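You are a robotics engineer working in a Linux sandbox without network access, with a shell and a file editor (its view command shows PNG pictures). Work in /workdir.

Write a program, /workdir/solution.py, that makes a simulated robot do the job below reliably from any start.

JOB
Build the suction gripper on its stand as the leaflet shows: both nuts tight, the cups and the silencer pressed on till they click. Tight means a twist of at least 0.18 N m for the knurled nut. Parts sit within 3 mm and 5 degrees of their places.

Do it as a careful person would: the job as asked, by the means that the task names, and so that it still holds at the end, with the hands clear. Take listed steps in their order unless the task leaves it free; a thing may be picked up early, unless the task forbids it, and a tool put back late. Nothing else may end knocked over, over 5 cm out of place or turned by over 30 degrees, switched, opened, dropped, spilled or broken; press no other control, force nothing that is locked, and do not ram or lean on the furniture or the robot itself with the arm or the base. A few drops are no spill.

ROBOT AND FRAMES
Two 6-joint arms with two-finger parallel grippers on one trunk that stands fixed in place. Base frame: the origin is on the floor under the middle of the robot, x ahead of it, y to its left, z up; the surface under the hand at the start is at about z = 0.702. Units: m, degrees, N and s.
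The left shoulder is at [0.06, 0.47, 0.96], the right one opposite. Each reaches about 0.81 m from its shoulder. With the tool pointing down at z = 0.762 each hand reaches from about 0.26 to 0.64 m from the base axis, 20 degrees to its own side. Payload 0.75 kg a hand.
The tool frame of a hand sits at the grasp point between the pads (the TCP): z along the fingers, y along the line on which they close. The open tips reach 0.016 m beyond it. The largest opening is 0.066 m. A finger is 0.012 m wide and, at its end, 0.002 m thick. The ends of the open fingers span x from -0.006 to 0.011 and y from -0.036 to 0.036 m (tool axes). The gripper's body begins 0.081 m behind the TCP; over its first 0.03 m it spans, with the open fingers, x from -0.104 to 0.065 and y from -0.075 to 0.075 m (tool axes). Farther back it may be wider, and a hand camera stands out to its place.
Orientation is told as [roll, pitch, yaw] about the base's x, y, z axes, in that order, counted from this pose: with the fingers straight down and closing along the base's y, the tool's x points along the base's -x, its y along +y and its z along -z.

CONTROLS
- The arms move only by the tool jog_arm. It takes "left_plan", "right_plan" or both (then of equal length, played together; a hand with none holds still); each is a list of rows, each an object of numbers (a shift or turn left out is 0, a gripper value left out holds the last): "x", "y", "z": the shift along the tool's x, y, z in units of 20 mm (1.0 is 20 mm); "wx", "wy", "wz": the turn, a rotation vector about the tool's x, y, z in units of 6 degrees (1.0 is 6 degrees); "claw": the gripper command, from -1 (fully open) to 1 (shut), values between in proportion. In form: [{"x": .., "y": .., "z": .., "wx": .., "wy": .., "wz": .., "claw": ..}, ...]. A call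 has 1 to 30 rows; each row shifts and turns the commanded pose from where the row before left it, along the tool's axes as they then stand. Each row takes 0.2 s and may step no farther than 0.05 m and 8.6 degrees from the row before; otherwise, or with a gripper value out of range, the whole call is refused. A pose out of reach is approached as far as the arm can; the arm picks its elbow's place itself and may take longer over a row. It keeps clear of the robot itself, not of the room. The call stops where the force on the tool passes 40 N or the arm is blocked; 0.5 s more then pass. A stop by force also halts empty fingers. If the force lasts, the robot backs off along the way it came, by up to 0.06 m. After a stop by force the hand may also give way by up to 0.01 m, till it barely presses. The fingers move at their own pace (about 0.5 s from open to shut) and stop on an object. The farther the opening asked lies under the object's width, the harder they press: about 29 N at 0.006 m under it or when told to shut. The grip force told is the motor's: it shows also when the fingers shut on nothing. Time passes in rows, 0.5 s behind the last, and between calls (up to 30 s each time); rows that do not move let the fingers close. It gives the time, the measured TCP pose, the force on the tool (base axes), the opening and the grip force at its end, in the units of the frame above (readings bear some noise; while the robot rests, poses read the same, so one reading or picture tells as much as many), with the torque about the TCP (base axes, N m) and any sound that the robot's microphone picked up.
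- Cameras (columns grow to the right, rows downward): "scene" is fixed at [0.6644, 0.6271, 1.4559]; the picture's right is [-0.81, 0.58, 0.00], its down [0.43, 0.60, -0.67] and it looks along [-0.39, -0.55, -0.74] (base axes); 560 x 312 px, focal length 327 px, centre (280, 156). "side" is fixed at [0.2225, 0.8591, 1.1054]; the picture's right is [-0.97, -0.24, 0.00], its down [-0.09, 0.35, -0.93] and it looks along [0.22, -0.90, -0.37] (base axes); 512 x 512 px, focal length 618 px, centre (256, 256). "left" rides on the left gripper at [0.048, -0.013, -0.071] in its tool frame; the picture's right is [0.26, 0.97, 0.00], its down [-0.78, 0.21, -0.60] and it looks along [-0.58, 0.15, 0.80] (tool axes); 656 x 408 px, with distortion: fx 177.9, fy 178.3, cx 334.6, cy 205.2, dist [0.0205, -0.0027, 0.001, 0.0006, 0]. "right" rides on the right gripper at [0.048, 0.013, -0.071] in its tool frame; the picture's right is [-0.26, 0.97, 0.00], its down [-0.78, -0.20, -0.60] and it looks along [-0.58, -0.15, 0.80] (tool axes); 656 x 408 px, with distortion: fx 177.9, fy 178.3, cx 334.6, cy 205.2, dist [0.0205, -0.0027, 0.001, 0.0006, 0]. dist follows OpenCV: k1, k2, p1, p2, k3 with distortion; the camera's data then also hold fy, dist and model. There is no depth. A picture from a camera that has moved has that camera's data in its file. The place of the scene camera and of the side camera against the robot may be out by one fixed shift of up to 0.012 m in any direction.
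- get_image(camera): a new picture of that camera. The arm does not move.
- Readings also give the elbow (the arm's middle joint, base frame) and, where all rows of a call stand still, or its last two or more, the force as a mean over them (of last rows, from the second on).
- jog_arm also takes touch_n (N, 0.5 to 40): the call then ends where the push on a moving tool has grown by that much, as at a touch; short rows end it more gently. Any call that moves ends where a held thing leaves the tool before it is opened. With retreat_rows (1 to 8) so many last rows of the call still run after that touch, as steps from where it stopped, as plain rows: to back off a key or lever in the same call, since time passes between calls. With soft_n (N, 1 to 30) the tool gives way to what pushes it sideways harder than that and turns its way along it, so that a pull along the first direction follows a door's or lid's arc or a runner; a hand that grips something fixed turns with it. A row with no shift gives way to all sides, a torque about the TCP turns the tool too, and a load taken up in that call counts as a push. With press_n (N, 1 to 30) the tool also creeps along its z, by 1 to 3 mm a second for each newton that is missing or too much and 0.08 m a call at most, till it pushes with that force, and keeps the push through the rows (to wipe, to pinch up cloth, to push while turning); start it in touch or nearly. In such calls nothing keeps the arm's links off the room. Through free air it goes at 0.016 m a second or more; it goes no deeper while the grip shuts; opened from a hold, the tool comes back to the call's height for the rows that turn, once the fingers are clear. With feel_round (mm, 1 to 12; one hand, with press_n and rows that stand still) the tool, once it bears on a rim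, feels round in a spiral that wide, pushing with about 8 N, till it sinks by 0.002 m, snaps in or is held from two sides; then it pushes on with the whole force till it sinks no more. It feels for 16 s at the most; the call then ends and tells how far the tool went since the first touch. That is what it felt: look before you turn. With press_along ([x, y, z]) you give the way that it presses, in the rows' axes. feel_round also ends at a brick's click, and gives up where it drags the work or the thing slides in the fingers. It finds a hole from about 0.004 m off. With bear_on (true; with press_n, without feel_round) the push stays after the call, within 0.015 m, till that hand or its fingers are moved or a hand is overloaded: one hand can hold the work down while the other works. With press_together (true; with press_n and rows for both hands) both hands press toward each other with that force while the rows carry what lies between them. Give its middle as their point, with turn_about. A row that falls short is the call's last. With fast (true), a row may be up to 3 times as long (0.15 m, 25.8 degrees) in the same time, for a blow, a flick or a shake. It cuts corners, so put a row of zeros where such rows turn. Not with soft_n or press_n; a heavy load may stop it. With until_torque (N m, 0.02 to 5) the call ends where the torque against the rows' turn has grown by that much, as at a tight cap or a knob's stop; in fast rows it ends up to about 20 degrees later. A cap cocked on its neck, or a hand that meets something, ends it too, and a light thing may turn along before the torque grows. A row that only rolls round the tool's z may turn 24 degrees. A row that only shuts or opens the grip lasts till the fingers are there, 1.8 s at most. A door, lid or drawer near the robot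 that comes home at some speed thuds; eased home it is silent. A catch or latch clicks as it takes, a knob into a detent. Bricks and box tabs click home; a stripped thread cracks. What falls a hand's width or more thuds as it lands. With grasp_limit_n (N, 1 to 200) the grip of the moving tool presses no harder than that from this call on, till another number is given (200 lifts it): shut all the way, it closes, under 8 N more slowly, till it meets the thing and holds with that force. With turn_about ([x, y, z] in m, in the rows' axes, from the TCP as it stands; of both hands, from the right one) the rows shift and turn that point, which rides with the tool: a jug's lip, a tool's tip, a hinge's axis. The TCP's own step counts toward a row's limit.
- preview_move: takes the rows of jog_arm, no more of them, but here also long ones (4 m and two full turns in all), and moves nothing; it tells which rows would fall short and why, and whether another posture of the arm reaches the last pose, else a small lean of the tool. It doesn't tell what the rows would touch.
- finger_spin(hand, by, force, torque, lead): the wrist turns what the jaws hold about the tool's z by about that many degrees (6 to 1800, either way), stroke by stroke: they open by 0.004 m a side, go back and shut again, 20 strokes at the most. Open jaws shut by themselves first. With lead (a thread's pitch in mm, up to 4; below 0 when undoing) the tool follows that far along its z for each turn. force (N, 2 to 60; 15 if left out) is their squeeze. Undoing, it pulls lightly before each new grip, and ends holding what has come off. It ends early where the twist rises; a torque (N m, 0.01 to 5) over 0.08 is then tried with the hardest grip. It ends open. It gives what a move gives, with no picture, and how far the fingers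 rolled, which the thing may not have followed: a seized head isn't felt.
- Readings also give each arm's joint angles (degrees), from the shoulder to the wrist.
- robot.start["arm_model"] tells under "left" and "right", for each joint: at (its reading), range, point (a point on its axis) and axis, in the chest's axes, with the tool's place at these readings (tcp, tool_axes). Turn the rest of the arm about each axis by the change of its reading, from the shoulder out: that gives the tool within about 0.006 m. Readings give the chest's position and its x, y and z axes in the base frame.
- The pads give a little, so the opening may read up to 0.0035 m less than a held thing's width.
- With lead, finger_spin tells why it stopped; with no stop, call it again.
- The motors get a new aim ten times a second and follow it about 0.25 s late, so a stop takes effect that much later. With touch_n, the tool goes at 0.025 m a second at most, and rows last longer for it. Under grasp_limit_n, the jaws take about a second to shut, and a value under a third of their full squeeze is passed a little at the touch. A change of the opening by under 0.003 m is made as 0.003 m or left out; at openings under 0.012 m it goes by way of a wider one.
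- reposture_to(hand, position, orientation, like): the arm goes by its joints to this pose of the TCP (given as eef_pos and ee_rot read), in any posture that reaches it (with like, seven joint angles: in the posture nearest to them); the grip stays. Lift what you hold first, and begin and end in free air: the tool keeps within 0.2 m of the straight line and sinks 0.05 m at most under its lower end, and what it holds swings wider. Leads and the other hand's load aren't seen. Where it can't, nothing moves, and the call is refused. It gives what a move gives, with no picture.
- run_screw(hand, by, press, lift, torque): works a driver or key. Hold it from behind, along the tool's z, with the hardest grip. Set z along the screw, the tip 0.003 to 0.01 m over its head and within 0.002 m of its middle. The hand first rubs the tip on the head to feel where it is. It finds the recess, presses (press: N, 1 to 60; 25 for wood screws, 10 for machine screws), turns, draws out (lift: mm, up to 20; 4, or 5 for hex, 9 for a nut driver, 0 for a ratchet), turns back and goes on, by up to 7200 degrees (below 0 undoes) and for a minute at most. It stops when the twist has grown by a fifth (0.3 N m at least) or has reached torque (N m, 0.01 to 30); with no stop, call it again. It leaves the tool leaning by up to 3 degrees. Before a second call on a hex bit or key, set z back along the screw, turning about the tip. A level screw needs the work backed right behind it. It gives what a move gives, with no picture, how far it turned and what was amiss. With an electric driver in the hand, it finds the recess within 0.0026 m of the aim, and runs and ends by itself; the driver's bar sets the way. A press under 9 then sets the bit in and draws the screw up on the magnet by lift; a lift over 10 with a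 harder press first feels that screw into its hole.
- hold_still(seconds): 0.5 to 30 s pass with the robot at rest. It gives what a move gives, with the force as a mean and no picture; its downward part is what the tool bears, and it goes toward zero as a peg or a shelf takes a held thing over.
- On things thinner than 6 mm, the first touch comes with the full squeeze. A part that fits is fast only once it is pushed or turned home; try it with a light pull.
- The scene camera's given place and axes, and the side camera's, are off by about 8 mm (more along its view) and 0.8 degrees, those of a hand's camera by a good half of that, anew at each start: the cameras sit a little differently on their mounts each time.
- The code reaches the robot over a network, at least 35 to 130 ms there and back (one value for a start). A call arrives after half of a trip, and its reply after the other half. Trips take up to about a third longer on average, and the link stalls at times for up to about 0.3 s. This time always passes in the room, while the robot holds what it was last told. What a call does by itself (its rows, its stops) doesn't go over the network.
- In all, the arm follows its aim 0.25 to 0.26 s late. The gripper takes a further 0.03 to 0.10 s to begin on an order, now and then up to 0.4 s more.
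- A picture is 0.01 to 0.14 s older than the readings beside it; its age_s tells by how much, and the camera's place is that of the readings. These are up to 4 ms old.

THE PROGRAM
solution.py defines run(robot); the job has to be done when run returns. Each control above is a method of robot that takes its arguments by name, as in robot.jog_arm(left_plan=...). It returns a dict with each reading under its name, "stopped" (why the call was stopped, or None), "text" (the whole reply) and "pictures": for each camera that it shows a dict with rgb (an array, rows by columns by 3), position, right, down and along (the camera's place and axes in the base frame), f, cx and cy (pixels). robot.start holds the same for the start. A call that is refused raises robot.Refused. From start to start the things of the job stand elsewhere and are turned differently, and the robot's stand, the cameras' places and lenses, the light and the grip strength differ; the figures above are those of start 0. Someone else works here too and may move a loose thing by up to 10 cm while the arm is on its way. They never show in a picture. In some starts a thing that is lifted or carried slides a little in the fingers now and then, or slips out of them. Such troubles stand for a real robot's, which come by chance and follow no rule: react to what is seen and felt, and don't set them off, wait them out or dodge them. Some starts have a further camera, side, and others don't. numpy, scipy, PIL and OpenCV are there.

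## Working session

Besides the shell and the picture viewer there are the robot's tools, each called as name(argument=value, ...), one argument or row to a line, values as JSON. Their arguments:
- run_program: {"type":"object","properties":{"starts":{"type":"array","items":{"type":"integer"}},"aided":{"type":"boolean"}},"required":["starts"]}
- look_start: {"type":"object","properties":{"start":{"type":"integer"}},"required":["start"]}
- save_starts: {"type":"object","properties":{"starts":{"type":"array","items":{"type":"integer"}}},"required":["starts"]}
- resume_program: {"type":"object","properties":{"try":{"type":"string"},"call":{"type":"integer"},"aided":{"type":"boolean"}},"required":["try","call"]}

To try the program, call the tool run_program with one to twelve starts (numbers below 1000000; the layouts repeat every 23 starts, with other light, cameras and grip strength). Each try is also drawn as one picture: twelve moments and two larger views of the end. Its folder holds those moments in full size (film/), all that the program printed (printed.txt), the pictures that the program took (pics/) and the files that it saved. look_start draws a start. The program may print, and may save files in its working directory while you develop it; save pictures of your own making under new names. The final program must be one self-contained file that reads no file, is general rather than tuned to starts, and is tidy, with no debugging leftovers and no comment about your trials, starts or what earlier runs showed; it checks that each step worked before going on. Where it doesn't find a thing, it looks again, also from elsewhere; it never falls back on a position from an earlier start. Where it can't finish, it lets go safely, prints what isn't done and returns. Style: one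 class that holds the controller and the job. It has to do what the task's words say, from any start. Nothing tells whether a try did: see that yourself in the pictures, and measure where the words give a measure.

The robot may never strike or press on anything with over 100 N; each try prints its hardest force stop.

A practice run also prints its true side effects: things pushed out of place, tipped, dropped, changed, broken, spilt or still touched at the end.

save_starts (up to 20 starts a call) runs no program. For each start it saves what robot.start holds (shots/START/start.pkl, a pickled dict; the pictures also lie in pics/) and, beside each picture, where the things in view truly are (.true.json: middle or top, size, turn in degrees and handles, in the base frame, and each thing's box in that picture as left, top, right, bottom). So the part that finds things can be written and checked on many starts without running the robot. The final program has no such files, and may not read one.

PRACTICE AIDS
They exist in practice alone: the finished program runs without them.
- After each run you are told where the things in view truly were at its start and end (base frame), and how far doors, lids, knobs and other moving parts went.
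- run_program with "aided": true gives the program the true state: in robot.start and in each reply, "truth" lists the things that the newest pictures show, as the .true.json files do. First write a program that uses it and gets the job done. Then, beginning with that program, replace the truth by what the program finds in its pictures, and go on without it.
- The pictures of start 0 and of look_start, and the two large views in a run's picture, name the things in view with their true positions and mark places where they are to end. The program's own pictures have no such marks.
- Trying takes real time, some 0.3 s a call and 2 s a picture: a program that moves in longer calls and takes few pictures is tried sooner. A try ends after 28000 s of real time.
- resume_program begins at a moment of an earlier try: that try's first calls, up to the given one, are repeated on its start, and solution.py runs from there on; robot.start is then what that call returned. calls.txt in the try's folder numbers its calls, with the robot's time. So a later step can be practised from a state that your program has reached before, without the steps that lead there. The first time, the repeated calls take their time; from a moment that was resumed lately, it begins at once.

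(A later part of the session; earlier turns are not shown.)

```bash
cd /workdir && cat src/h_find.py src/i_plan.py
```

```text
    # ------------------------------------------------------------ finding things

    def look(self, arm):
        """Takes a picture and tracks the held part and the large, well-known things in it."""
        view = self.snap(arm)
        if arm.held:
            self.doubt(arm.held, spread(np.array([0.3, 0.05, 0.3]), np.array([0.2, 1, 0.2])))
            view.held = self.track(view, arm.held)
            if not view.held:
                swivel = 10 if np.isinf(arm.held.grasp.cost) else 1.5
                self.doubt(arm.held, spread(np.array([5, 0.5, 5]), np.array([swivel, 10, swivel])))
                view.held = self.track(view, arm.held)
        for thing in [self.manifold, *self.of('keeper'), *([] if self.manifold.seat else [self.stand])]:
            if not thing.lost and thing.holder is None and norm(self.middle(thing) - view.T[:3, 3]) < 0.35:
                self.track(view, thing)
        return view

    def glance(self, point, back, sides=(), arms=None):
        """Looks at a point from close by, with a free line of sight and away from the sides already seen."""
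        tilts, headings, backs = (a.ravel() for a in np.meshgrid(
            np.radians([-15, 0, 15, 30, 45]), np.arange(24) * 15 * DEG, back + np.array([0, 0.04, 0.09, 0.16])))
        poses = pointing(point, headings, tilts) @ frame(None, np.c_[0 * backs - 0.012, 0 * backs, -backs])
        around = [(s, T) for s, T in self.bodies() if distance(s, apply(inverse(T), point[None]))[0] > 0]
        best = None
        for arm in arms or self.arms:
            q = self.joints(arm, poses)
            able = np.flatnonzero(leeway(q) > 3 * DEG)
            able = able[clearance(poses[able], self.load(arm), self.obstacles(), floor=self.floor) > 0.008] if len(able) else able
            if len(able):
                eyes = apply(poses[able], arm.mount[None, :3, 3])[:, 0]
                costs = (np.abs(q[able] - arm.q) @ (1, 1, 1, 0.3, 0.3, 0.3) * 0.5 + 1.5 * arm.parked + 30 * backs[able]
                         + 2 * tilts[able] ** 2 + 6 * hidden(Record(T=frame(None, point)), eyes, around)
                         + sum(4 * np.exp(-(norm(unit(eyes - point) - side) / 0.5) ** 2) for side in sides))
                if best is None or costs.min() < best[0]:
                    best = costs.min(), arm, poses[able[costs.argmin()]]
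        if best is None:
            return []
        self.travel(*best[1:])
        return [self.look(best[1])]

    def circle(self, point, count=3, back=0.06, arms=None):
        """Views of a point from several sides."""
        views = []
        for _ in range(count):
            views += self.glance(point, back, [unit(view.T[:3, 3] - point) for view in views], arms)
        return views

    def best_plate(self, views, kinds, foot, others):
        """The kind and pose of the level plate that views show best; the manifold alone is blue."""
        best, s, plates = Record(merit=0.0, quality=0.0), SHAPES[kinds[0]], [body for body in others if body[0].blocks]
        half_turns = [twist(np.r_[0, 0, 0, UP * np.pi], about) for about in (np.zeros(3), s.centre) if kinds == ['manifold']]
        for view in views:
            guesses = [T for T in plate_guesses(view, s, foot, 12) if self.on_table(apply(T, s.points), 0.01).all()
                       and clearance(T[None], np.r_[s.centre, 0][None], plates, floor=0)[0] > 0.015
                       and (blueness([view], s, T) > 0.5) == (kinds == ['manifold'])]
            guesses = [(fit(view, [(s, T)], others, apply(T, s.centre), flat(5, 2, 3)), T) for T in guesses[:4]]
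            for guess, T in sorted(guesses, key=lambda pair: -pair[0].merit)[:1]:
                T, centre = guess.motion @ T, apply(T, s.centre)
                some = sorted(views, key=lambda other: norm(other.T[:3, 3] - centre) * (other is not view))[:5]
                for kind, turn in product(kinds, [np.eye(4), *half_turns]) if guess.merit > 20 else ():
                    found = fit_views(some, SHAPES[kind], shifted(T, UP * (foot - T[2, 3])) @ turn, flat(4, 2, 2), others)
                    found.merit *= np.exp(-((found.T[2, 3] - foot) / (5 * MM)) ** 2)
                    print('    plate', kind, 'q %.2f m %.0f blue %.2f' % (found.quality, found.merit, blueness(some, SHAPES[kind], found.T)), found.T[:3, 3] * 1e3)  #DEV
                    if found.merit > best.merit:
                        best, best.kind = found, kind
            if best.quality > 0.7 and best.merit > 250:
                break
        return best if best.quality > 0.45 and best.merit > 70 else None

    def on_table(self, points, slack=0.0):
        """Which points lie over the table and not behind the leaflet."""
        across, behind = apply(inverse(self.leaflet.T), points)[:, :2].T
        return ((np.abs(points[:, 0] - self.stand.T[0, 3]) < 0.205 + slack) & (np.abs(points[:, 1]) < 0.62)
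                & ((np.abs(across) > 0.21) | (behind < slack)))

    def take_bearings(self):
        """Calibrates the hand cameras on the fingers, finds the stand and the leaflet, and calibrates the arms."""
        views = [self.snap(arm, self.robot.start['pictures'][arm.name]) for arm in self.arms]
        for view in views:
            self.calibrate(view)
            self.grip(view.arm, 0.04)
            self.calibrate(self.snap(view.arm))
            self.grip(view.arm, WIDEST)
        for arm, x, y in product(self.arms[::-1], (0.44, 0.38, 0.48), (0.05, 0.13)):
            pose = pointing((x, arm.side * y, 0.93), 0, 15 * DEG)
            if self.stand.lost and leeway(self.joints(arm, pose)) > 2 * DEG:
                self.travel(arm, pose)
                views.append(self.snap(arm))
                self.find_stand(views[-1])
        if self.stand.lost:
            raise RuntimeError('the stand was not found')
        self.reset(self.leaflet, self.stand.T @ frame(None, (0, 0.11, 0)), flat(8, 1, 2))
        for arm in self.arms[::-1]:
            views += self.circle(apply(self.stand.T, (-0.02 * arm.side, 0, 0.03)), 4, 0.1, [arm])
        self.review(views, [])
        trials = [fit_views(views, self.leaflet.shape, self.stand.T @ frame(None, (x, 0.12, 0)),
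                            flat(np.array([8, 15]), 0.5, 1.5), []) for x in np.arange(-0.06, 0.08, 0.03)]
        self.leaflet.T = max(trials, key=lambda found: found.merit).T
        print('  stand', self.stand.T[:3, 3] * 1e3, 'leaflet', (inverse(self.stand.T) @ self.leaflet.T)[:3, 3] * 1e3, [int(t.merit) for t in trials], [a.offset / DEG for a in self.arms])  #DEV
        return views

    def find_stand(self, view):
        stand, finds = self.stand, []
        for stand.T in plate_guesses(view, stand.shape, TABLE):
            self.reset(stand, stand.T, flat(4, 0.3, 2))
            H = self.sensitivity(view.arm, stand, self.middle(stand))
            found = fit(view, [(stand.shape, stand.T)], [], self.middle(stand), H @ self.cov @ H.T + spread(0.15, 0.1))
            finds.append((found, stand.T))
        print('  stand?', [(round(f.share, 2), f.count, int(f.merit)) for f, _ in finds])  #DEV
        found, T = max(finds, key=lambda pair: pair[0].merit)
        self.reset(stand, T, flat(12, 0.3, 4))
        stand.lost = not (found.merit > 90 and found.share > 0.72 and self.track(view, stand))

    def review(self, views, things):
        """Goes through earlier views again with the present calibration, and tracks things in them."""
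        for view in views:
            self.note(view.arm, view.reading)
            self.aim(view)
            for thing in things:
                if norm(self.middle(thing) - view.T[:3, 3]) < 0.3:
                    self.track(view, thing)
        self.read(self.reply)

    def sweep(self):
        """Views of the whole table."""
        x, views = self.stand.T[0, 3], []
        for arm in sorted(self.arms, key=lambda arm: arm.parked):
            for k, y in enumerate(np.arange(0.03, 0.55, 0.115) * arm.side):
                spots = np.array([(x + ahead, y, TABLE) for ahead in (-0.13, -0.02, 0.09)[::(-1) ** k]])
                for spot in spots[self.on_table(spots, -0.03)]:
                    views += self.glance(spot, 0.11, [unit(view.T[:3, 3] - spot) for view in views[-1:]], [arm])
        return views

    def take_stock(self, views, kinds):
        """Drops the loose things that views should show but don't, then looks for them and for missing kinds."""
        for thing in self.of('rack', 'board', *GRASPS):
            others = self.bodies(thing)
            some = [] if thing.lost or thing.holder else showing(views, self.middle(thing), others, 0.25)[:3]
            found = len(some) > 1 and fit_views(some, thing.shape, thing.T, spread(2, 3), others)
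            if found and found.quality < 0.2 and found.share < 0.7:
                print('  GONE', thing.kind, self.middle(thing) * 1e3)  #DEV
                thing.lost, kinds = True, [*kinds, thing.kind]
        self.find_plates(views, kinds)
        for view in views:
            view.blind = covered(view, [(s, view.T @ T) for s, T in view.blinds])
        for kind in (*HUES, *RINGS):
            if kind in kinds:
                self.find_parts(views, kind)

    def find_plates(self, views, wanted):
        near = sorted(views, key=lambda view: view.T[2, 3])
        for kinds, foot in ((('manifold',), 0), (('keeper',), 0.014), (('keeper',), 0), *[(('rack', 'board'), 0)] * 2):
            missing = {thing.kind: thing for thing in self.of(*kinds) if thing.lost and thing.kind in wanted}
            found = missing and self.best_plate(near, list(missing), TABLE + foot, self.bodies())
            if found:
                thing, thing.sure = missing[found.kind], True
                self.reset(thing, found.T, flat(4, 1.5, 1.5))
                if found.kind in PLATES:
                    self.review(views, [thing])
                if foot and self.of('feet')[0].lost:
                    self.reset(self.of('feet')[0], shifted(thing.T, -UP * foot), spread(2, 1))
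                print('  found', thing.kind, self.middle(thing) * 1e3, np.arctan2(thing.T[1, 0], thing.T[0, 0]) / DEG)  #DEV

    def find_parts(self, views, kind):
        """Tries the places where views agree on a hint for a kind of small part."""
        missing = [thing for thing in self.of(kind) if thing.lost]
        if not missing:
            return
        grid = np.stack(np.meshgrid(np.arange(0.15, 0.8, 0.004), np.arange(-0.62, 0.62, 0.004), TABLE), -1).reshape(-1, 3)
        places = grid[self.on_table(grid)][:, None] + np.outer([8, 17, 27, 38, 50, 64, 80], UP) * MM
        gaps, scores = np.ones(places.shape[:2]), None
        for s, T in self.bodies():
            near = norm(places - apply(T, s.centre)) < s.radius + 0.03
            gaps[near] = np.minimum(gaps[near], distance(s, apply(inverse(T), places[near])))
        free = (gaps > 2 * MM) & ((places[..., 2] < TABLE + 0.055) | (gaps < 0.025))
        for _ in range(len(missing) + (10 if kind in RINGS else 4)):
            scores = hints(views, kind, places, self.bodies()) if scores is None else scores
            at = np.unravel_index((scores * free).argmax(), free.shape)
            if not missing or not (scores * free)[at] > 0.03:
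                break
            free &= norm((places - places[at]) * (1, 1, 0.6)) > 0.015
            if self.recognise(views, missing[0], places[at]):
                missing, scores = missing[1:], None

    def recognise(self, views, thing, point):
        """Tries whether views show a small part near a point, and looks closer where the answer is doubtful."""
        kind, bodies = thing.kind, self.bodies()
        some = showing(views, point + 4 * MM * UP, [body for body in bodies if body[0].blocks], 0.35)[:4]
        if not some:
            return False
        found, close = identify(some, kind, point, bodies), len(showing(some, point + 4 * MM * UP, [], 0.16)) > 1
        print('    %s hint' % kind, point * 1e3, len(some), close, 'q %.2f m %.0f s %.2f' % (found.quality, found.merit, found.share), apply(found.T, SHAPES[kind].centre) * 1e3, 'tilt %.0f' % (np.arccos(found.T[2, 2]) / DEG))  #DEV
        if not close and 0.2 < found.quality and (found.quality < 0.6 or len(some) < 3):
            point, close = apply(found.T, thing.shape.centre), True
            found = identify(self.circle(point) + some[:1], kind, point, self.bodies())
            print('      closer q %.2f m %.0f s %.2f' % (found.quality, found.merit, found.share), apply(found.T, SHAPES[kind].centre) * 1e3, 'tilt %.0f' % (np.arccos(found.T[2, 2]) / DEG))  #DEV
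        if found.quality > {'spacer': 0.6, 'nut': 0.2 if found.share > 0.76 else 0.45}.get(kind, 0.45):
            thing.sure = close or found.T[2, 2] > 0.99
            self.reset(thing, found.T, spread(2, 4))
            print('  found', kind, self.middle(thing) * 1e3, 'axis', found.T[:3, 2], 'q %.2f' % found.quality)  #DEV
        return not thing.lost

    def recognise_plate(self, views, thing):
        some = sorted(views, key=lambda view: norm(view.T[:3, 3] - self.middle(thing)))[:5]
        found = fallen_plate(some, thing.kind, thing.T, self.bodies())
        print('    fallen q %.2f m %.0f s %.2f' % (found.quality, found.merit, found.share), apply(found.T, thing.shape.centre) * 1e3, found.T[:3, 2])  #DEV
        if found.quality > 0.68 and (blueness(some, thing.shape, found.T) > 0.5) == (thing is self.manifold):
            thing.sure = True
            self.reset(thing, found.T, spread(2, 1.5))

    def seek(self, thing):
        """Finds a part anew: where it was last, then round about, then all over the table."""
        place = self.middle(thing)
        place[2] = min(place[2], TABLE + 0.03 + 0.03 * (norm(place[:2] - self.stand.T[:2, 3]) < 0.12))
        thing.lost = True
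        ring = place + np.array([(x, y, 0) for x, y in ((-0.07, 0.07), (0.05, 0.07), (0.05, -0.07), (-0.07, -0.07))])
        views = []
        for stage in range(0 if self.on_table(place[None], 0.05)[0] else 2, 3):
            if thing.lost:
                print('  seek', thing.kind, 'stage', stage, place * 1e3)  #DEV
                views += (self.circle(place) if stage == 0 else self.sweep() if stage == 2 else
                          [view for spot in ring for view in self.glance(spot, 0.09)])
                self.take_stock(views, [thing.kind])
                if views and thing.kind in PLATES:
                    self.recognise_plate(views, thing)
                elif thing.lost and stage == 0:
                    self.recognise(views, thing, self.middle(thing))
        if thing.lost:
            raise RuntimeError(f'a part ({thing.kind}) was not found')

    # ------------------------------------------------------------ planning

    def grasp_costs(self, arm, kind, poses, grasps, bodies, lenient=0):
        """What it costs an arm to hold a part, for each of its poses, grasps and symmetries; lenient cuts the margins."""
        T = poses[:, None, None] @ SYMMETRIES[kind] @ np.array([grasp.T for grasp in grasps])[:, None]
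        costs = np.full(T.shape[:3], np.inf)
        at = np.array(np.nonzero((T[..., 2, 2] < (-0.4 if lenient else -0.49)) & (np.abs(T[..., 2, 1]) < 0.6)))
        tools = T[tuple(at)]
        behind = tools @ frame(None, (0, 0, -0.045))
        room = np.min([leeway(self.joints(arm, P)) for P in (tools, behind, shifted(tools, UP * 0.055))], axis=0)
        room -= 0 if lenient else 0.7 * DEG
        widths = np.array([grasp.width for grasp in grasps])[at[1]]
        for width in np.unique(widths):
            keep, gaps = np.flatnonzero((widths == width) & (room > 0)), 0.02
            for P, opening in ((tools, width + 8 * MM), (tools, width - 2 * MM), (behind, width + 8 * MM)):
                if len(keep):
                    gaps = np.minimum(gaps, clearance(P[keep], hand_points(opening), bodies, 0.012) + 1.5 * MM * lenient)
                    keep, gaps = keep[gaps > 0], gaps[gaps > 0]
            tilts = np.arccos(np.clip(-tools[keep, 2, 2], -1, 1))
            costs[tuple(at[:, keep])] = 4 * MM / (gaps + MM) + 24 * (room[keep] / DEG + 1) ** -1.5 + tilts ** 2 + tilts ** 6
        return costs

    def seat_costs(self, arm, seat, grasps, bodies, lenient=0):
        """The same at a seat, for each grasp and symmetry; a nut needs room to be turned."""
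        pose = self.seat_pose(seat)
        costs = self.grasp_costs(arm, seat.kind, pose[None], grasps, bodies, lenient)[0]
        if seat.kind == 'nut':
            q = self.joints(arm, pose @ SYMMETRIES['nut'] @ np.array([grasp.T for grasp in grasps])[:, None]).reshape(-1, 2, 24, 6)
            costs = np.where(np.abs(q - np.roll(q, 1, axis=2)).max(3) < JERK, costs.reshape(-1, 2, 24), np.inf)
            costs = np.max([np.roll(costs, k, axis=2) for k in range(4)], axis=0).reshape(-1, 48)
        return costs + np.array([[grasp.cost] for grasp in grasps])

    def take_costs(self, arm, thing, bodies, lenient=0):
        """The same for a loose part; one that lies may also be taken askew, since it turns as the fingers shut."""
        pose = shifted(thing.T, UP * max(TABLE - apply(thing.T, thing.shape.points)[:, 2].min(), 0))
        skews = SKEWS if abs(pose[2, 2]) < 0.3 and thing.kind not in RINGS else SKEWS[:1]
        poses = np.array([twist(np.r_[0, 0, 0, UP * skew], self.middle(thing)) @ pose for skew in skews])
        costs = self.grasp_costs(arm, thing.kind, poses, GRASPS[thing.kind], bodies, lenient)
        return np.hstack([cost + 7 * bool(skew) for cost, skew in zip(costs, skews)]) + [[grasp.toll] for grasp in GRASPS[thing.kind]]

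    def stopovers(self, thing):
        """Free places and steady ways in which a part can be put down to be taken anew."""
        s, (x, y) = thing.shape, self.stand.T[:2, 3]
        bodies = self.obstacles(thing) + [(ROOM_OVER_STAND, self.stand.T)]
        spots = np.array([(x + ahead, side, TABLE + 0.008) for ahead in np.arange(-0.17, 0.12, 0.02)
                          for side in np.arange(-0.42, 0.43, 0.02)])
        if thing.kind in PLATES:
            poses = np.array([resting(s, R, spot) for spot in spots[np.abs(spots[:, 1]) < 0.25] for R in directions((0,), 1)])
            poses = (poses[:, None] @ np.array([twist(np.r_[0, 0, 0, UP * k * 15 * DEG], s.centre) for k in range(24)])).reshape(-1, 4, 4)
            corners = apply(poses, s.blocks[0].corners)
            poses = poses[self.on_table(corners.reshape(-1, 3), 0.02).reshape(-1, 8).all(1)]
            gaps = clearance(poses, part_points(s, np.eye(4)), bodies[:-1], floor=0)
            return poses[gaps > min(0.012, max(0.004, gaps.max() - 0.004))]
        spots = spots[self.on_table(spots, -0.03)]
        gaps = clearance(frame(None, spots), np.zeros((1, 4)), bodies, 0.06, floor=0)
        merits = np.minimum(gaps, 0.205 - x + spots[:, 0]) - 0.08 * np.abs(spots[:, 1] - y / 2)
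        chosen = []
        for k in np.argsort(-merits):
            if len(chosen) < 8 and gaps[k] > s.radius + 5 * MM and all(norm(spots[k] - spot) > 0.065 for spot in chosen):
                chosen.append(spots[k])
        turns = directions((LYING_TILTS[thing.kind],), 12) + directions((0,), 1)
        return np.array([resting(s, R, spot) for spot in chosen for R in turns]).reshape(-1, 4, 4)

    def route(self, thing, seat, aside=False, direct=False, lenient=0):
        """The cheapest way to get a part to a seat, by way of the table if need be (or, with aside, for sure).

        Gives the cost, and the first leg's arm, grasp, pose of taking and pose of leaving (None for the seat)."""
        kind, grasps, bodies, held = thing.kind, GRASPS[thing.kind], self.obstacles(thing), thing.holder is not None
        noise = lambda costs: costs + self.rng.random(costs.shape) * min(thing.failures, 3)
        if held:
            arms, first = [thing.holder], [Record(**{**vars(thing.grasp), 'T': inverse(thing.T)})]
            takes = np.zeros((1, 1, 1))
        else:
            arms, first = self.arms, grasps
            takes = noise(np.array([self.take_costs(arm, thing, bodies, lenient) for arm in arms]))
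        ends = noise(np.array([self.seat_costs(arm, seat, first, bodies, held + lenient) for arm in arms]))
        totals = takes.min(2) + ends.min(2) + (np.inf if aside else 0)
        a, g = np.unravel_index(totals.argmin(), totals.shape)
        best = Record(cost=totals[a, g], goal=None, turn=SYMMETRIES[kind][ends[a, g].argmin()])
        if direct:
            return min(best.cost, 8 + takes.min())
        stops = self.stopovers(thing) if best.cost > (12 if held else 7) and np.isfinite(takes).any() else []
        if held and lenient > 1:
            stops = np.array([*stops, thing.origin])
        if len(stops):
            lying = np.abs(stops[:, 2, 2]) < 0.5
            unsteady = 2.0 * lying * (kind in (*RINGS, 'stem')) + 2.0 * ~lying * (kind == 'silencer')
            later = bodies + [(STACK, self.stand.T)] * aside
            holds = np.array([self.grasp_costs(arm, kind, stops, grasps, later, lenient) for arm in self.arms])
            legs = holds.min(3) + [grasp.toll for grasp in grasps]
            finals = np.array([self.seat_costs(arm, seat, grasps, bodies, lenient).min(1) for arm in self.arms])
            rest = 3 + unsteady + (legs + finals[:, None]).min((0, 2))
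            rest = np.minimum(rest, 3 + unsteady + (legs + (legs + rest[:, None]).min(1)[:, None]).min((0, 2)))
            rest = np.minimum(rest, 60.0) if aside or held else rest
            holds = noise(self.grasp_costs(arms[0], kind, stops, first, bodies, 1 + lenient)[None] if held else holds)
            totals = takes.min(2)[:, None] + holds.min(3) + rest[:, None]
            if totals.min() < best.cost:
                a, p, g = np.unravel_index(totals.argmin(), totals.shape)
                best = Record(cost=totals.min(), goal=stops[p], turn=SYMMETRIES[kind][holds[a, p, g].argmin()])
        if np.isinf(best.cost) and lenient < 2:
            return self.route(thing, seat, aside, lenient=lenient + 1)
        skew, start = divmod(takes[a, g].argmin(), len(SYMMETRIES[kind]))
        best.thing, best.arm, best.grasp, best.start, best.skew = thing, arms[a], first[g], SYMMETRIES[kind][start], SKEWS[skew]
        print('  route' + '!' * lenient, kind, 'held' if held else self.middle(thing) * 1e3, '%.1f' % best.cost, best.arm.name, 'skew %.0f' % (best.skew / DEG), 'endwise' if best.grasp.toll == 4 else 'toll %.1f' % best.grasp.toll, 'beta %.0f h %.0f' % (np.arctan2(best.grasp.T[:2, 2] @ -best.grasp.T[:2, 0] if held else best.grasp.T[0, 2], -best.grasp.T[2, 2]) / DEG, apply(best.grasp.T, best.grasp.pinch)[2] * 1e3), 'seat' if best.goal is None else (best.goal[:3, 3] * 1e3, best.goal[:3, 2]))  #DEV
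        return best
```

```bash
cd /workdir && cat src/j_handle.py src/k_mount.py src/l_job.py src/z_run.py
```

```text
    # ------------------------------------------------------------ taking and putting down

    def opening(self, T, width, thing):
        """The widest of a few openings at which the fingers have room round a part."""
        openings = np.minimum(width + np.array([16, 12, 8]) * MM, WIDEST)
        gaps = np.array([clearance(T[None], hand_points(opening), self.obstacles(thing))[0] for opening in openings])
        return openings[np.argmax(gaps >= min(3 * MM, gaps.max() - 0.3 * MM))]

    def confirm(self, arm, thing):
        """Checks in a new picture that a loose part is where it is thought to be."""
        view = self.look(arm)
        self.doubt(thing, flat(1, 0.5, 1) if thing.kind in PLATES else spread(1, 2))
        return self.track(view, thing)

    def take(self, leg):
        """Grasps a part."""
        arm, thing, grasp = leg.arm, leg.thing, leg.grasp
        thing.origin = thing.T = thing.T @ leg.start

        def at(back):
            T = thing.T @ grasp.T
            return twist(np.r_[0, 0, 0, UP * leg.skew], apply(T, grasp.pinch)) @ T @ frame(None, (0, 0, -back))

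        arm.ajar = self.opening(at(0), grasp.width + 6 * MM * bool(leg.skew), thing)
        self.grip(arm, arm.ajar)
        self.travel(arm, at(0.045))
        seen = self.confirm(arm, thing)
        if seen:
            self.settle(arm, at(0.026), 3 * MM)
            seen = self.confirm(arm, thing) or self.confirm(arm, thing)
        if not seen:
            thing.sure = False
            raise RuntimeError('a part is not where it was')
        self.settle(arm, at(0.024), 2.5 * MM)
        self.settle(arm, at(0), pace=0.006)
        miss = inverse(self.tool(arm)) @ at(0)
        self.grip(arm, 0, grasp_limit_n=CUP_GRIP if thing.kind in CUPS else 200)
        self.jog(arm, [arm.command] * 2)
        print('  shut', thing.kind, 'miss', difference(miss, np.eye(4)) * SC, 'w %.1f' % (arm.width * 1e3), self.reply[arm.name + '_grip_force'])  #DEV
        thing.sure = False
        if not (0.4 * grasp.width if thing.kind in CUPS else grasp.width - 4.5 * MM) < arm.width < grasp.width + 2 * MM:
            raise RuntimeError('a grasp missed')
        slip = np.r_[apply(miss, grasp.pinch) - grasp.pinch, rotvec(miss[:3, :3])] * (1, 0, 1, 0, 1, 0)
        arm.held, thing.holder, thing.grasp, thing.unseen = thing, arm, grasp, 0
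        self.reset(thing, twist(slip, grasp.pinch) @ inverse(grasp.T), spread(np.array([1, 0.25, 1]), np.array([0.7, 3, 0.7])))

    def lift(self, arm):
        self.rise(arm, 0.024, 0.006)
        self.rise(arm, 0.026)
        self.see_held(arm)

    def see_held(self, arm):
        """Finds in a new picture how the part sits in the fingers; a setback if that has changed much."""
        thing, before = arm.held, arm.held.T
        view = self.look(arm)
        view = view if view.held else self.look(arm)
        for angle in np.radians([20, -20, 40, -40, 60, -60, 85, -85]):
            if not view.held:
                thing.T = twist(np.eye(6)[4] * angle, thing.grasp.pinch) @ before
                view.held = self.track(view, thing)
        if not view.held:
            thing.T, thing.unseen = before, thing.unseen + 1
            raise RuntimeError('the part in the hand is not seen as it should be')
        if norm(apply(thing.T, thing.shape.centre) - apply(before, thing.shape.centre)) > 6 * MM or thing.T[:3, 2] @ before[:3, 2] < 0.985:
            raise RuntimeError('a part has moved in the fingers')

    def let_go(self, arm):
        """Opens the fingers a little and draws them back."""
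        thing = self.drop(arm)
        self.grip(arm, self.opening(self.tool(arm), thing.grasp.width, thing))
        self.line(arm, self.tool(arm) @ frame(None, (0, 0, -0.045)), 0.012, free=False)
        return thing

    def put_down(self, arm, goal):
        thing = arm.held
        self.travel(arm, shifted(goal, UP * 0.04) @ inverse(thing.T), 0.02)
        if not thing.unseen:
            self.see_held(arm)
        self.line(arm, shifted(goal, UP * 0.008) @ inverse(thing.T), 0.012)
        self.look(arm)
        self.line(arm, shifted(goal, -UP * 0.0015) @ inverse(thing.T), 0.003, free=False)
        print('  put', thing.kind, difference(self.where(thing), goal) * SC)  #DEV
        self.let_go(arm)
        thing.failures += 0.2
        thing.sure = self.confirm(arm, thing) and (thing.kind in PLATES or thing.T[2, 2] > 0.99)

    def entered(self, thing, seat):
        """How high a loose part stands over a seat if it is found on its way in there, or else None."""
        turned = inverse(self.seat_pose(seat)) @ thing.T
        off = apply(turned, thing.shape.centre) - thing.shape.centre
        square = max(np.trace(turned[:3, :3] @ turn[:3, :3]) for turn in SYMMETRIES[thing.kind]) > 2.95
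        return off[2] if square and norm(off[:2]) < 4 * MM and off[2] < seat.inside + 4 * MM * (thing.kind == 'nut') else None

    def carry(self, thing, seat, aside=False):
        """Takes a part one leg nearer to a seat, or with aside out of the way; tells whether there was a way."""
        self.snapped = False
        if not thing.sure and thing.holder is None:
            self.seek(thing)
        height = None if aside or thing.holder else self.entered(thing, seat)
        if height is not None and thing.kind == 'nut':
            seat.proud = float(np.clip(height, 0, THREAD))
            self.build_in(thing, seat)
            return True
        if height is not None:
            thing.T = shifted(self.seat_pose(seat), UP * height)
        leg = self.route(thing, seat, aside)
        if np.isinf(leg.cost):
            return False
        if thing.holder is None:
            self.take(leg)
            if height is not None:
                thing.T = thing.T @ inverse(leg.start)
                self.mount(leg.arm, seat)
                return True
            self.lift(leg.arm)
            leg = self.route(thing, seat, aside)
            if np.isinf(leg.cost):
                raise RuntimeError('there is no place for the part as it is held')
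        thing.T = thing.T @ inverse(leg.turn)
        if leg.goal is None:
            self.enter(leg.arm, seat)
            self.mount(leg.arm, seat)
        else:
            self.put_down(leg.arm, leg.goal)
        return True

    # ------------------------------------------------------------ fitting

    def gap(self, arm, seat):
        """The shift and turn by which the held part is off its seat."""
        return difference(self.where(arm.held), self.seat_pose(seat))

    def over(self, arm, seat, height, aside=(0, 0)):
        """The tool pose that holds the part so high over its seat."""
        return shifted(self.seat_pose(seat), (*aside, height)) @ inverse(arm.held.T)

    def levers(self, arm):
        """Joint steps for the held part's foot: sideways by the wrist, which does not stick; down; and to push down."""
        J = jacobian(arm.shoulder, arm.q + arm.offset, self.where(arm.held)[:3, 3])
        weights = 1 / np.array([0.3 * MM, 0.3 * MM, 1, 2 * DEG, 2 * DEG, (0.4 if arm.held.kind in PLATES else 5) * DEG])
        wrist = np.r_[np.zeros((3, 2)), (np.linalg.pinv(J[:, 3:] * weights[:, None]) * weights)[:, :2]]
        down, lift = -np.linalg.solve(J, np.eye(6)[2]), J[2] @ wrist
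        return Record(side=wrist + np.outer(down, lift), down=down, push=-J[2] / STIFFNESS, rising=unit(lift + 1e-6))

    def lower(self, arm, seat, height, aside=(0, 0)):
        """Lowers the held part to a height over its seat and a little more, checking by the readings."""
        q = self.correction(arm, self.over(arm, seat, height - 1.5 * MM, aside), self.where(arm.held)[:3, 3])
        self.follow(arm, [q], 0.005, free=False)
        for _ in range(3):
            above = self.gap(arm, seat)[2] - height
            if above < 0.6 * MM:
                break
            self.nudge(arm, self.levers(arm).down * min(above + 1.5 * MM, 4 * MM))

    def rub(self, arm, seat, reach):
        """Sets the held part on its mate and, pressing lightly, sweeps it to and fro till past the middle."""
        slow = self.levers(arm).rising
        self.lower(arm, seat, seat.entry, -slow * reach)
        lever, start, fast = self.levers(arm), self.gap(arm, seat), slow[::-1] * (1, -1)
        print('   landed', start * SC - np.eye(6)[2] * seat.entry * 1e3, 'slow', slow, self.reply[arm.name + '_wrist_force'])  #DEV
        if start[2] > seat.entry - 2.5 * MM:
            along = np.arange(min(start[:2] @ slow, -0.7 * reach), reach, max(0.25 * MM, (reach - start[:2] @ slow) / 28))
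            across = (reach + 0.5 * MM) * np.sin(np.arange(len(along)) * np.pi / 2)
            places = np.outer(along, slow) + np.outer(across, fast) - start[:2]
            self.jog(arm, arm.command + places @ lever.side.T + np.outer(np.linspace(0.5, 2, len(along)), lever.down) * MM)

    def sounds(self):
        return [line for line in self.reply['text'].split('\n') if not line.startswith(('left', 'right', 'chest', 'time', 'stops so far', 'taken')) and line]

    def sink(self, arm, depth):
        """Takes the side load off the held part and aims it so much lower."""
        step = self.levers(arm).down * depth
        aim = arm.q + arm.sag + np.sign(step) * DEAD_BAND * (0, 1, 1, 0, 0, 0) + step
        return self.nudge(arm, aim - arm.command)

    def enter(self, arm, seat):
        """Brings the held part over its seat and feels it in."""
        clear = seat.entry + (0.019 if seat.kind == 'keeper' else 0.008)
        self.travel(arm, self.over(arm, seat, clear + 0.015), 0.02)
        self.see_held(arm)
        for attempt in range(6):
            self.settle(arm, self.over(arm, seat, clear), 3 * MM, 0.008)
            if seat.kind in CUPS and not self.squashed(arm):
                self.grip(arm, 0, grasp_limit_n=200)
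            self.see_held(arm)
            print('   hover', self.gap(arm, seat) * SC, 'w %.1f' % (arm.width * 1e3))  #DEV
            self.rub(arm, seat, (2.0 + 0.4 * attempt) * MM)
            print('   RUB', seat.kind, attempt, self.gap(arm, seat) * SC - np.eye(6)[2] * seat.entry * 1e3, self.reply[arm.name + '_wrist_force'])  #DEV
            self.sink(arm, 6 * MM)
            for _ in range(3):
                self.look(arm)
                gap = self.gap(arm, seat)
                print('   pushed', self.gap(arm, seat) * SC - np.eye(6)[2] * seat.entry * 1e3, self.reply[arm.name + '_wrist_force'], self.sounds())  #DEV
                if seat.kind == 'nut' and gap[2] < 1.5 * MM:
                    break
                if self.snapped or (gap[2] < seat.inside and norm(gap[:2]) < 3.5 * MM):
                    return
                if seat.entry - gap[2] < 1.2 * MM or norm(gap[:2]) > 3.5 * MM:
                    break
                lever = self.levers(arm)
                self.nudge(arm, lever.down * 3 * MM - lever.side @ gap[:2])
            self.ease(arm)
            self.rise(arm, clear - gap[2], 0.006)
        raise RuntimeError('a part did not go in')

    def pushing(self, arm, force):
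        """The joint commands at which the held part is pushed down with a force."""
        give = self.levers(arm).push * force
        return np.minimum(arm.q + arm.sag + give + np.clip(give, -DEAD_BAND, DEAD_BAND), HIGHEST)

    def withstands_pull(self, arm):
        height = self.tool(arm)[2, 3]
        self.nudge(arm, self.pushing(arm, -6.5) - arm.command)
        print('   pull', (self.tool(arm)[2, 3] - height) * 1e3, self.reply[arm.name + '_wrist_force'], self.sounds())  #DEV
        return self.tool(arm)[2, 3] - height < 3 * MM

    def press(self, arm, seat):
        """Pushes the held part home, rocking it and pushing harder till it clicks or is found to be fast."""
        rocking = np.array([(np.cos(turn), np.sin(turn)) for turn in np.arange(7) * np.pi / 3] + [(0, 0)])
        for pushes in (((14, 1), (16, 2), (19, 3)), ((14, 2), (19, 2), (23, 3.5))):
            self.lower(arm, seat, 3 * MM)
            for force, radius in pushes:
                gap, side, rest = self.gap(arm, seat), self.levers(arm).side, arm.q + arm.sag
                if self.snapped or norm(gap[:2]) > 5 * MM or gap[2] < -4 * MM:
                    break
                aim = self.pushing(arm, force) - side @ gap[:2]
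                self.jog(arm, [*steps_between(arm.shoulder, arm.command, aim, 0.005), *(aim + rocking @ side.T * radius * MM),
                               *steps_between(arm.shoulder, aim, rest, 0.012)])
                print('   press', force, radius, self.gap(arm, seat) * SC, self.reply[arm.name + '_wrist_force'], self.sounds())  #DEV
            if not self.snapped:
                self.look(arm)
                self.snapped = self.gap(arm, seat)[2] < 3 * MM and self.withstands_pull(arm)
            if self.snapped:
                return
        self.rise(arm, seat.entry + 0.01, 0.005)
        raise RuntimeError('a part did not click')

    def mount(self, arm, seat):
        """Takes the held part home once it has entered, lets go and checks that it sits there."""
        if seat.kind == 'nut':
            pose = shifted(self.seat_pose(seat), UP * (THREAD - 1.5 * MM))
            self.orbit(arm, pose, inverse(arm.held.T), 0, -45 * DEG)
            seat.proud = THREAD
        elif seat.kind in (*CUPS, 'silencer'):
            self.press(arm, seat)
        else:
            for _ in range(2):
                self.lower(arm, seat, 0)
                self.look(arm)
                print('   home', self.gap(arm, seat) * SC, self.reply[arm.name + '_wrist_force'], self.sounds())  #DEV
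                if self.gap(arm, seat)[2] < 2.5 * MM:
                    break
        self.ease(arm)
        thing = self.let_go(arm)
        pose = shifted(self.seat_pose(seat), UP * seat.proud)
        if not (self.inspect(arm, thing, pose) or self.snapped):
            raise RuntimeError('a part does not sit at its place')
        self.build_in(thing, seat)

    def build_in(self, thing, seat):
        thing.seat, seat.thing, seat.done = seat, thing, seat.kind != 'nut'
        self.reset(thing, self.stand.T @ seat.offset if thing is self.manifold else self.where(thing), flat(0.7, 0.5, 0.5), self.stand)

    def offset_seen(self, views, thing, pose, leave=2.5):
        """How far views show a part off a pose that it should have, or None where they do not show it."""
        found = fit_views(views, thing.shape, pose, spread(np.array([0.4, 0.4, leave]), 1), self.bodies(thing))
        print('  CHECK', thing.kind, 'q %.2f' % found.quality, difference(found.T, pose) * SC)  #DEV
        return found.T[:3, 3] - pose[:3, 3] if found.quality > 0.3 else None

    def inspect(self, arm, thing, pose):
        """Whether pictures show a part at a pose."""
        views = [self.look(arm)]
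        for attempt in range(3):
            if attempt:
                centre = apply(pose, thing.shape.centre)
                views += self.glance(centre, 0.06, [UP, *[unit(view.T[:3, 3] - centre) for view in views]], [arm])
            offset = self.offset_seen(views[-2:], thing, pose)
            if offset is not None and norm(offset * (1, 1, 0.5 if thing.kind == 'nut' else 1)) < 2.5 * MM:
                return True
        return False

    # ------------------------------------------------------------ screwing

    def window(self, arm, seat, grasp):
        """The turns about a nut, clockwise in steps of 15 degrees, through which a grasp can go in one stroke."""
        pose = self.seat_pose(seat)
        costs = self.grasp_costs(arm, 'nut', pose[None], [grasp], self.obstacles(seat.thing), 1)[0, 0, :24]
        q, runs = self.joints(arm, pose @ SYMMETRIES['nut'][:24] @ grasp.T), [[]]
        for first in range(24):
            run = []
            for k in range(first, first - 14, -1):
                if costs[k] > 9 or (run and np.abs(q[k] - q[k + 1]).max() > JERK):
                    break
                run.append(k)
                runs.append(list(run))
        merits = [4 * np.log(len(run) - 1) - 0.5 * costs[run].max() - 0.6 * grasp.cost if len(run) > 2 else -np.inf for run in runs]
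        return Record(arm=arm, grasp=grasp, turns=np.array(runs[np.argmax(merits)]) * 15 * DEG, merit=max(merits))

    def orbit(self, arm, pose, grasp, first, last, sink=0.0, **options):
        """Takes the tool round a nut's axis from one turn to another, sinking so far on the way."""
        speed = 3 if options.get('fast') else 1
        shares = np.linspace(0, 1, int(abs(last - first) / (7.6 * DEG * speed)) + 2)[1:]
        poses = pose @ frame(spin(2, first + (last - first) * shares), np.outer(shares, -UP * sink)) @ grasp
        return self.jog(arm, self.commands(arm, self.joints(arm, poses), 0.03 * speed, 8.4 * DEG * speed)[0], **options)

    def stroke(self, way, seat, angle, **options):
        """Grips a nut afresh and turns it, in the middle of the window; tells whether the twist stopped the hand."""
        arm, angle = way.arm, min(angle, np.ptp(way.turns))
        first = way.turns.mean() + angle / 2
        if abs(first - way.now) > 3 * DEG:
            self.orbit(arm, self.where(seat.thing), way.grasp.T, way.now, first)
        if way.turned - way.seen > 2 * np.pi:
            offset, way.seen = self.offset_seen([self.look(arm)], seat.thing, self.where(seat.thing), 1.5), way.turned
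            seat.proud = max(seat.proud + (0 if offset is None else offset[2] / 2), 0)
        pose = self.where(seat.thing)
        self.settle(arm, pose @ frame(spin(2, first)) @ way.grasp.T, 1.6 * MM, 0.006)
        self.grip(arm, 0, grasp_limit_n=200)
        start, width = self.tool(arm), arm.width
        stopped = not self.orbit(arm, pose, way.grasp.T, first, first - angle, min(PITCH * angle / np.pi, seat.proud), **options)
        turned = np.mod(-rotvec(self.tool(arm)[:3, :3] @ start[:3, :3].T)[2] + 0.5, 2 * np.pi) - 0.5
        print('   stroke %.0f/%.0f h %.1f w %.1f %.1f' % (turned / DEG, angle / DEG, seat.proud * 1e3, width * 1e3, arm.width * 1e3), options, (self.tool(arm) - pose @ frame(spin(2, first - turned)) @ way.grasp.T)[:3, 3] * 1e3, self.reply[arm.name + '_moment'][2], (self.reply['stopped'] or '')[8:48], true_nut(self, seat), self.sounds()[bool(stopped):])  #DEV
        self.grip(arm, arm.ajar)
        if abs(width - way.grasp.width) > 4 * MM:
            raise RuntimeError('the fingers missed a nut')
        way.now, way.turned = first - turned, way.turned + turned
        seat.proud = max(seat.proud - PITCH * turned / (2 * np.pi), 0)
        return stopped

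    def tighten(self, way, seat):
        """Turns a nut till the fingers slip on it; tells whether it then withstands more than the twist asked for."""
        for _ in range(5):
            self.stroke(way, seat, SHORT_STROKE)
        tight = self.stroke(way, seat, SHORT_STROKE, until_torque=TIGHT)
        self.stroke(way, seat, SHORT_STROKE)
        return tight

    def screw(self, seat):
        """Runs a nut down its stud in long strokes, and tightens it."""
        way = max((self.window(arm, seat, grasp) for arm in self.arms for grasp in TURNING_GRASPS),
                  key=lambda way: way.merit - 0.3 * way.arm.parked)
        if len(way.turns) < 3:
            raise RuntimeError('there is no room to turn a nut')
        arm, nut, way.now, way.turned, way.seen, stalls = way.arm, seat.thing, way.turns[0], 0.0, 0.0, 0
        if nut.failures >= 1 and not self.inspect(arm, nut, self.where(nut)):
            nut.T, nut.seat, nut.sure, seat.thing = self.where(nut), None, False, None
            raise RuntimeError('a nut is not on its stud')
        print('   window', arm.name, np.ptp(way.turns) / DEG, way.grasp.cost, self.reply[arm.name + '_grip_force'])  #DEV
        arm.ajar = way.grasp.width + 14 * MM
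        self.grip(arm, arm.ajar)
        self.travel(arm, self.where(nut) @ frame(spin(2, way.now)) @ way.grasp.T @ frame(None, (0, 0, -0.03)))
        self.look(arm)
        while not seat.done and stalls < 5 and way.turned < 9 * 2 * np.pi:
            if self.stroke(way, seat, 2 * np.pi, until_torque=SEATED):
                stalls += 1
                seat.done = seat.proud < 2 * MM and self.tighten(way, seat)
        probe(self, way, seat)  #DEV
        self.line(arm, self.tool(arm) @ frame(None, (0, 0, -0.045)), 0.012, free=False)
        if not seat.done:
            raise RuntimeError('a nut did not get tight')
        seat.proud = 0.0

    # ------------------------------------------------------------ the job

    def small_parts(self):
        return [thing for thing in self.of(*GRASPS) if thing.kind not in PLATES and not thing.lost]

    def set_aside(self, thing):
        seat = next(seat for seat in self.seats if seat.kind == thing.kind and seat.thing is None)
        return self.carry(thing, seat, aside=True)

    def meets(self, thing, rooms):
        return clearance(thing.T[None], part_points(thing.shape, np.eye(4)), rooms, floor=0)[0] < 0

    def in_the_way(self, seat):
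        """The loose parts that lie on a plate that is to be lifted, or that the manifold would hit or shut in."""
        rooms = [(room_over(plate.shape), plate.T) for plate in self.of(seat.kind) if plate.kind in PLATES and not plate.lost]
        blockers = [thing for thing in self.small_parts() if self.meets(thing, rooms)]
        for thing in self.small_parts() if seat.kind == 'manifold' else ():
            stack = [(STACK, self.stand.T)]
            if clearance(thing.T[None], np.zeros((1, 4)), stack, 0.2, floor=0)[0] < 0.2:
                now, later = (min(self.take_costs(arm, thing, self.obstacles(thing) + more, 1).min() for arm in self.arms)
                              for more in ([], stack))
                blockers += [thing] * bool(self.meets(thing, stack) or later > min(now + 3, 12))
        return sorted(blockers, key=lambda thing: -self.middle(thing)[2])

    def hindrances(self, thing):
        """The loose parts that lie so near a part that they may keep the fingers off it."""
        rim = part_points(thing.shape, np.eye(4))
        gaps = [(clearance(self.where(thing)[None], rim, [(other.shape, other.T)], 0.06, floor=0)[0], other)
                for other in self.small_parts() if other is not thing and other.holder is None]
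        return [other for gap, other in sorted(gaps, key=lambda pair: pair[0]) if gap < 0.05]

    def advance(self, seat):
        """Does the next thing that brings a part to a seat."""
        if seat.thing:
            self.current = seat.thing
            return self.screw(seat)
        for arm in self.arms:
            if arm.held:
                fit_for_seat = arm.held.kind == seat.kind and arm.held.unseen < 2
                return self.carry(arm.held, seat) if fit_for_seat else self.set_aside(arm.held)
        if any(self.set_aside(thing) for thing in self.in_the_way(seat)):
            return
        parts = sorted(self.of(seat.kind), key=lambda thing: thing.lost)
        parts = [thing for thing in parts if self.meets(thing, [(STACK, self.stand.T)])] or parts
        if parts[0].lost:
            return self.seek(parts[0])
        parts = [thing for thing in parts if not thing.lost]
        if len(parts) > 1:
            parts.sort(key=lambda thing: self.route(thing, seat, direct=True) + thing.failures)
        for self.current in parts:
            if self.carry(self.current, seat):
                return
        if not any(self.set_aside(other) for thing in parts for other in self.hindrances(thing)):
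            raise RuntimeError('no grasp was found')

    def back_off(self):
        """After a setback: frees the fingers unless they carry a part, and lifts the hand."""
        for arm in self.arms:
            with suppress(*self.setbacks):
                if not arm.parked and arm.held is None:
                    self.grip(arm, max(arm.width, arm.ajar))
                    self.line(arm, self.tool(arm) @ frame(None, (0, 0, -0.02)), 0.012, free=False)
                if not arm.parked:
                    self.rise(arm, float(np.clip(TABLE + 0.14 - self.tool(arm)[2, 3], 0.01, 0.05)))

    def fill(self, seat):
        """Goes on, through a limited number of legs and setbacks, till a seat has its part."""
        for _ in range(MOST_TRIES):
            if self.reply['time_s'] > self.deadline:
                raise RuntimeError(f'the time ran out ({self.trouble})')
            try:
                self.current = None
                self.advance(seat)
            except self.setbacks as trouble:
                print('  SETBACK', trouble, self.sounds(), '' if type(trouble) is RuntimeError else traceback.format_exc())  #DEV
                self.trouble = trouble
                if self.current:
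                    self.current.failures += 1
                self.back_off()
            if seat.done:
                return
        raise RuntimeError(f'too many tries ({self.trouble})')

    def survey(self):
        views = self.take_bearings() + self.sweep()
        self.review(views, [])
        self.take_stock([view for view in views if view.T[2, 3] < TABLE + 0.33], list(SHAPES))
        self.floor = TABLE + 0.025

    def withdraw(self):
        """Puts down what the hands still hold and takes them clear of the work."""
        for arm in self.arms:
            for _ in range(3):
                try:
                    if arm.held:
                        arm.held.unseen += 1
                        self.set_aside(arm.held)
                    self.park(arm)
                    break
                except self.setbacks:
                    self.back_off()

    def build(self):
        """Does the leaflet's steps in their order, and says what is left if one cannot be done."""
        try:
            self.survey()
            for seat in self.seats:
                self.fill(seat)
        except self.setbacks as trouble:
            print(f'Stopped: {trouble}. Not done:', ', '.join(seat.kind for seat in self.seats if not seat.done))
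        self.withdraw()


def run(robot):
    GripperBuilder(robot).build()
```

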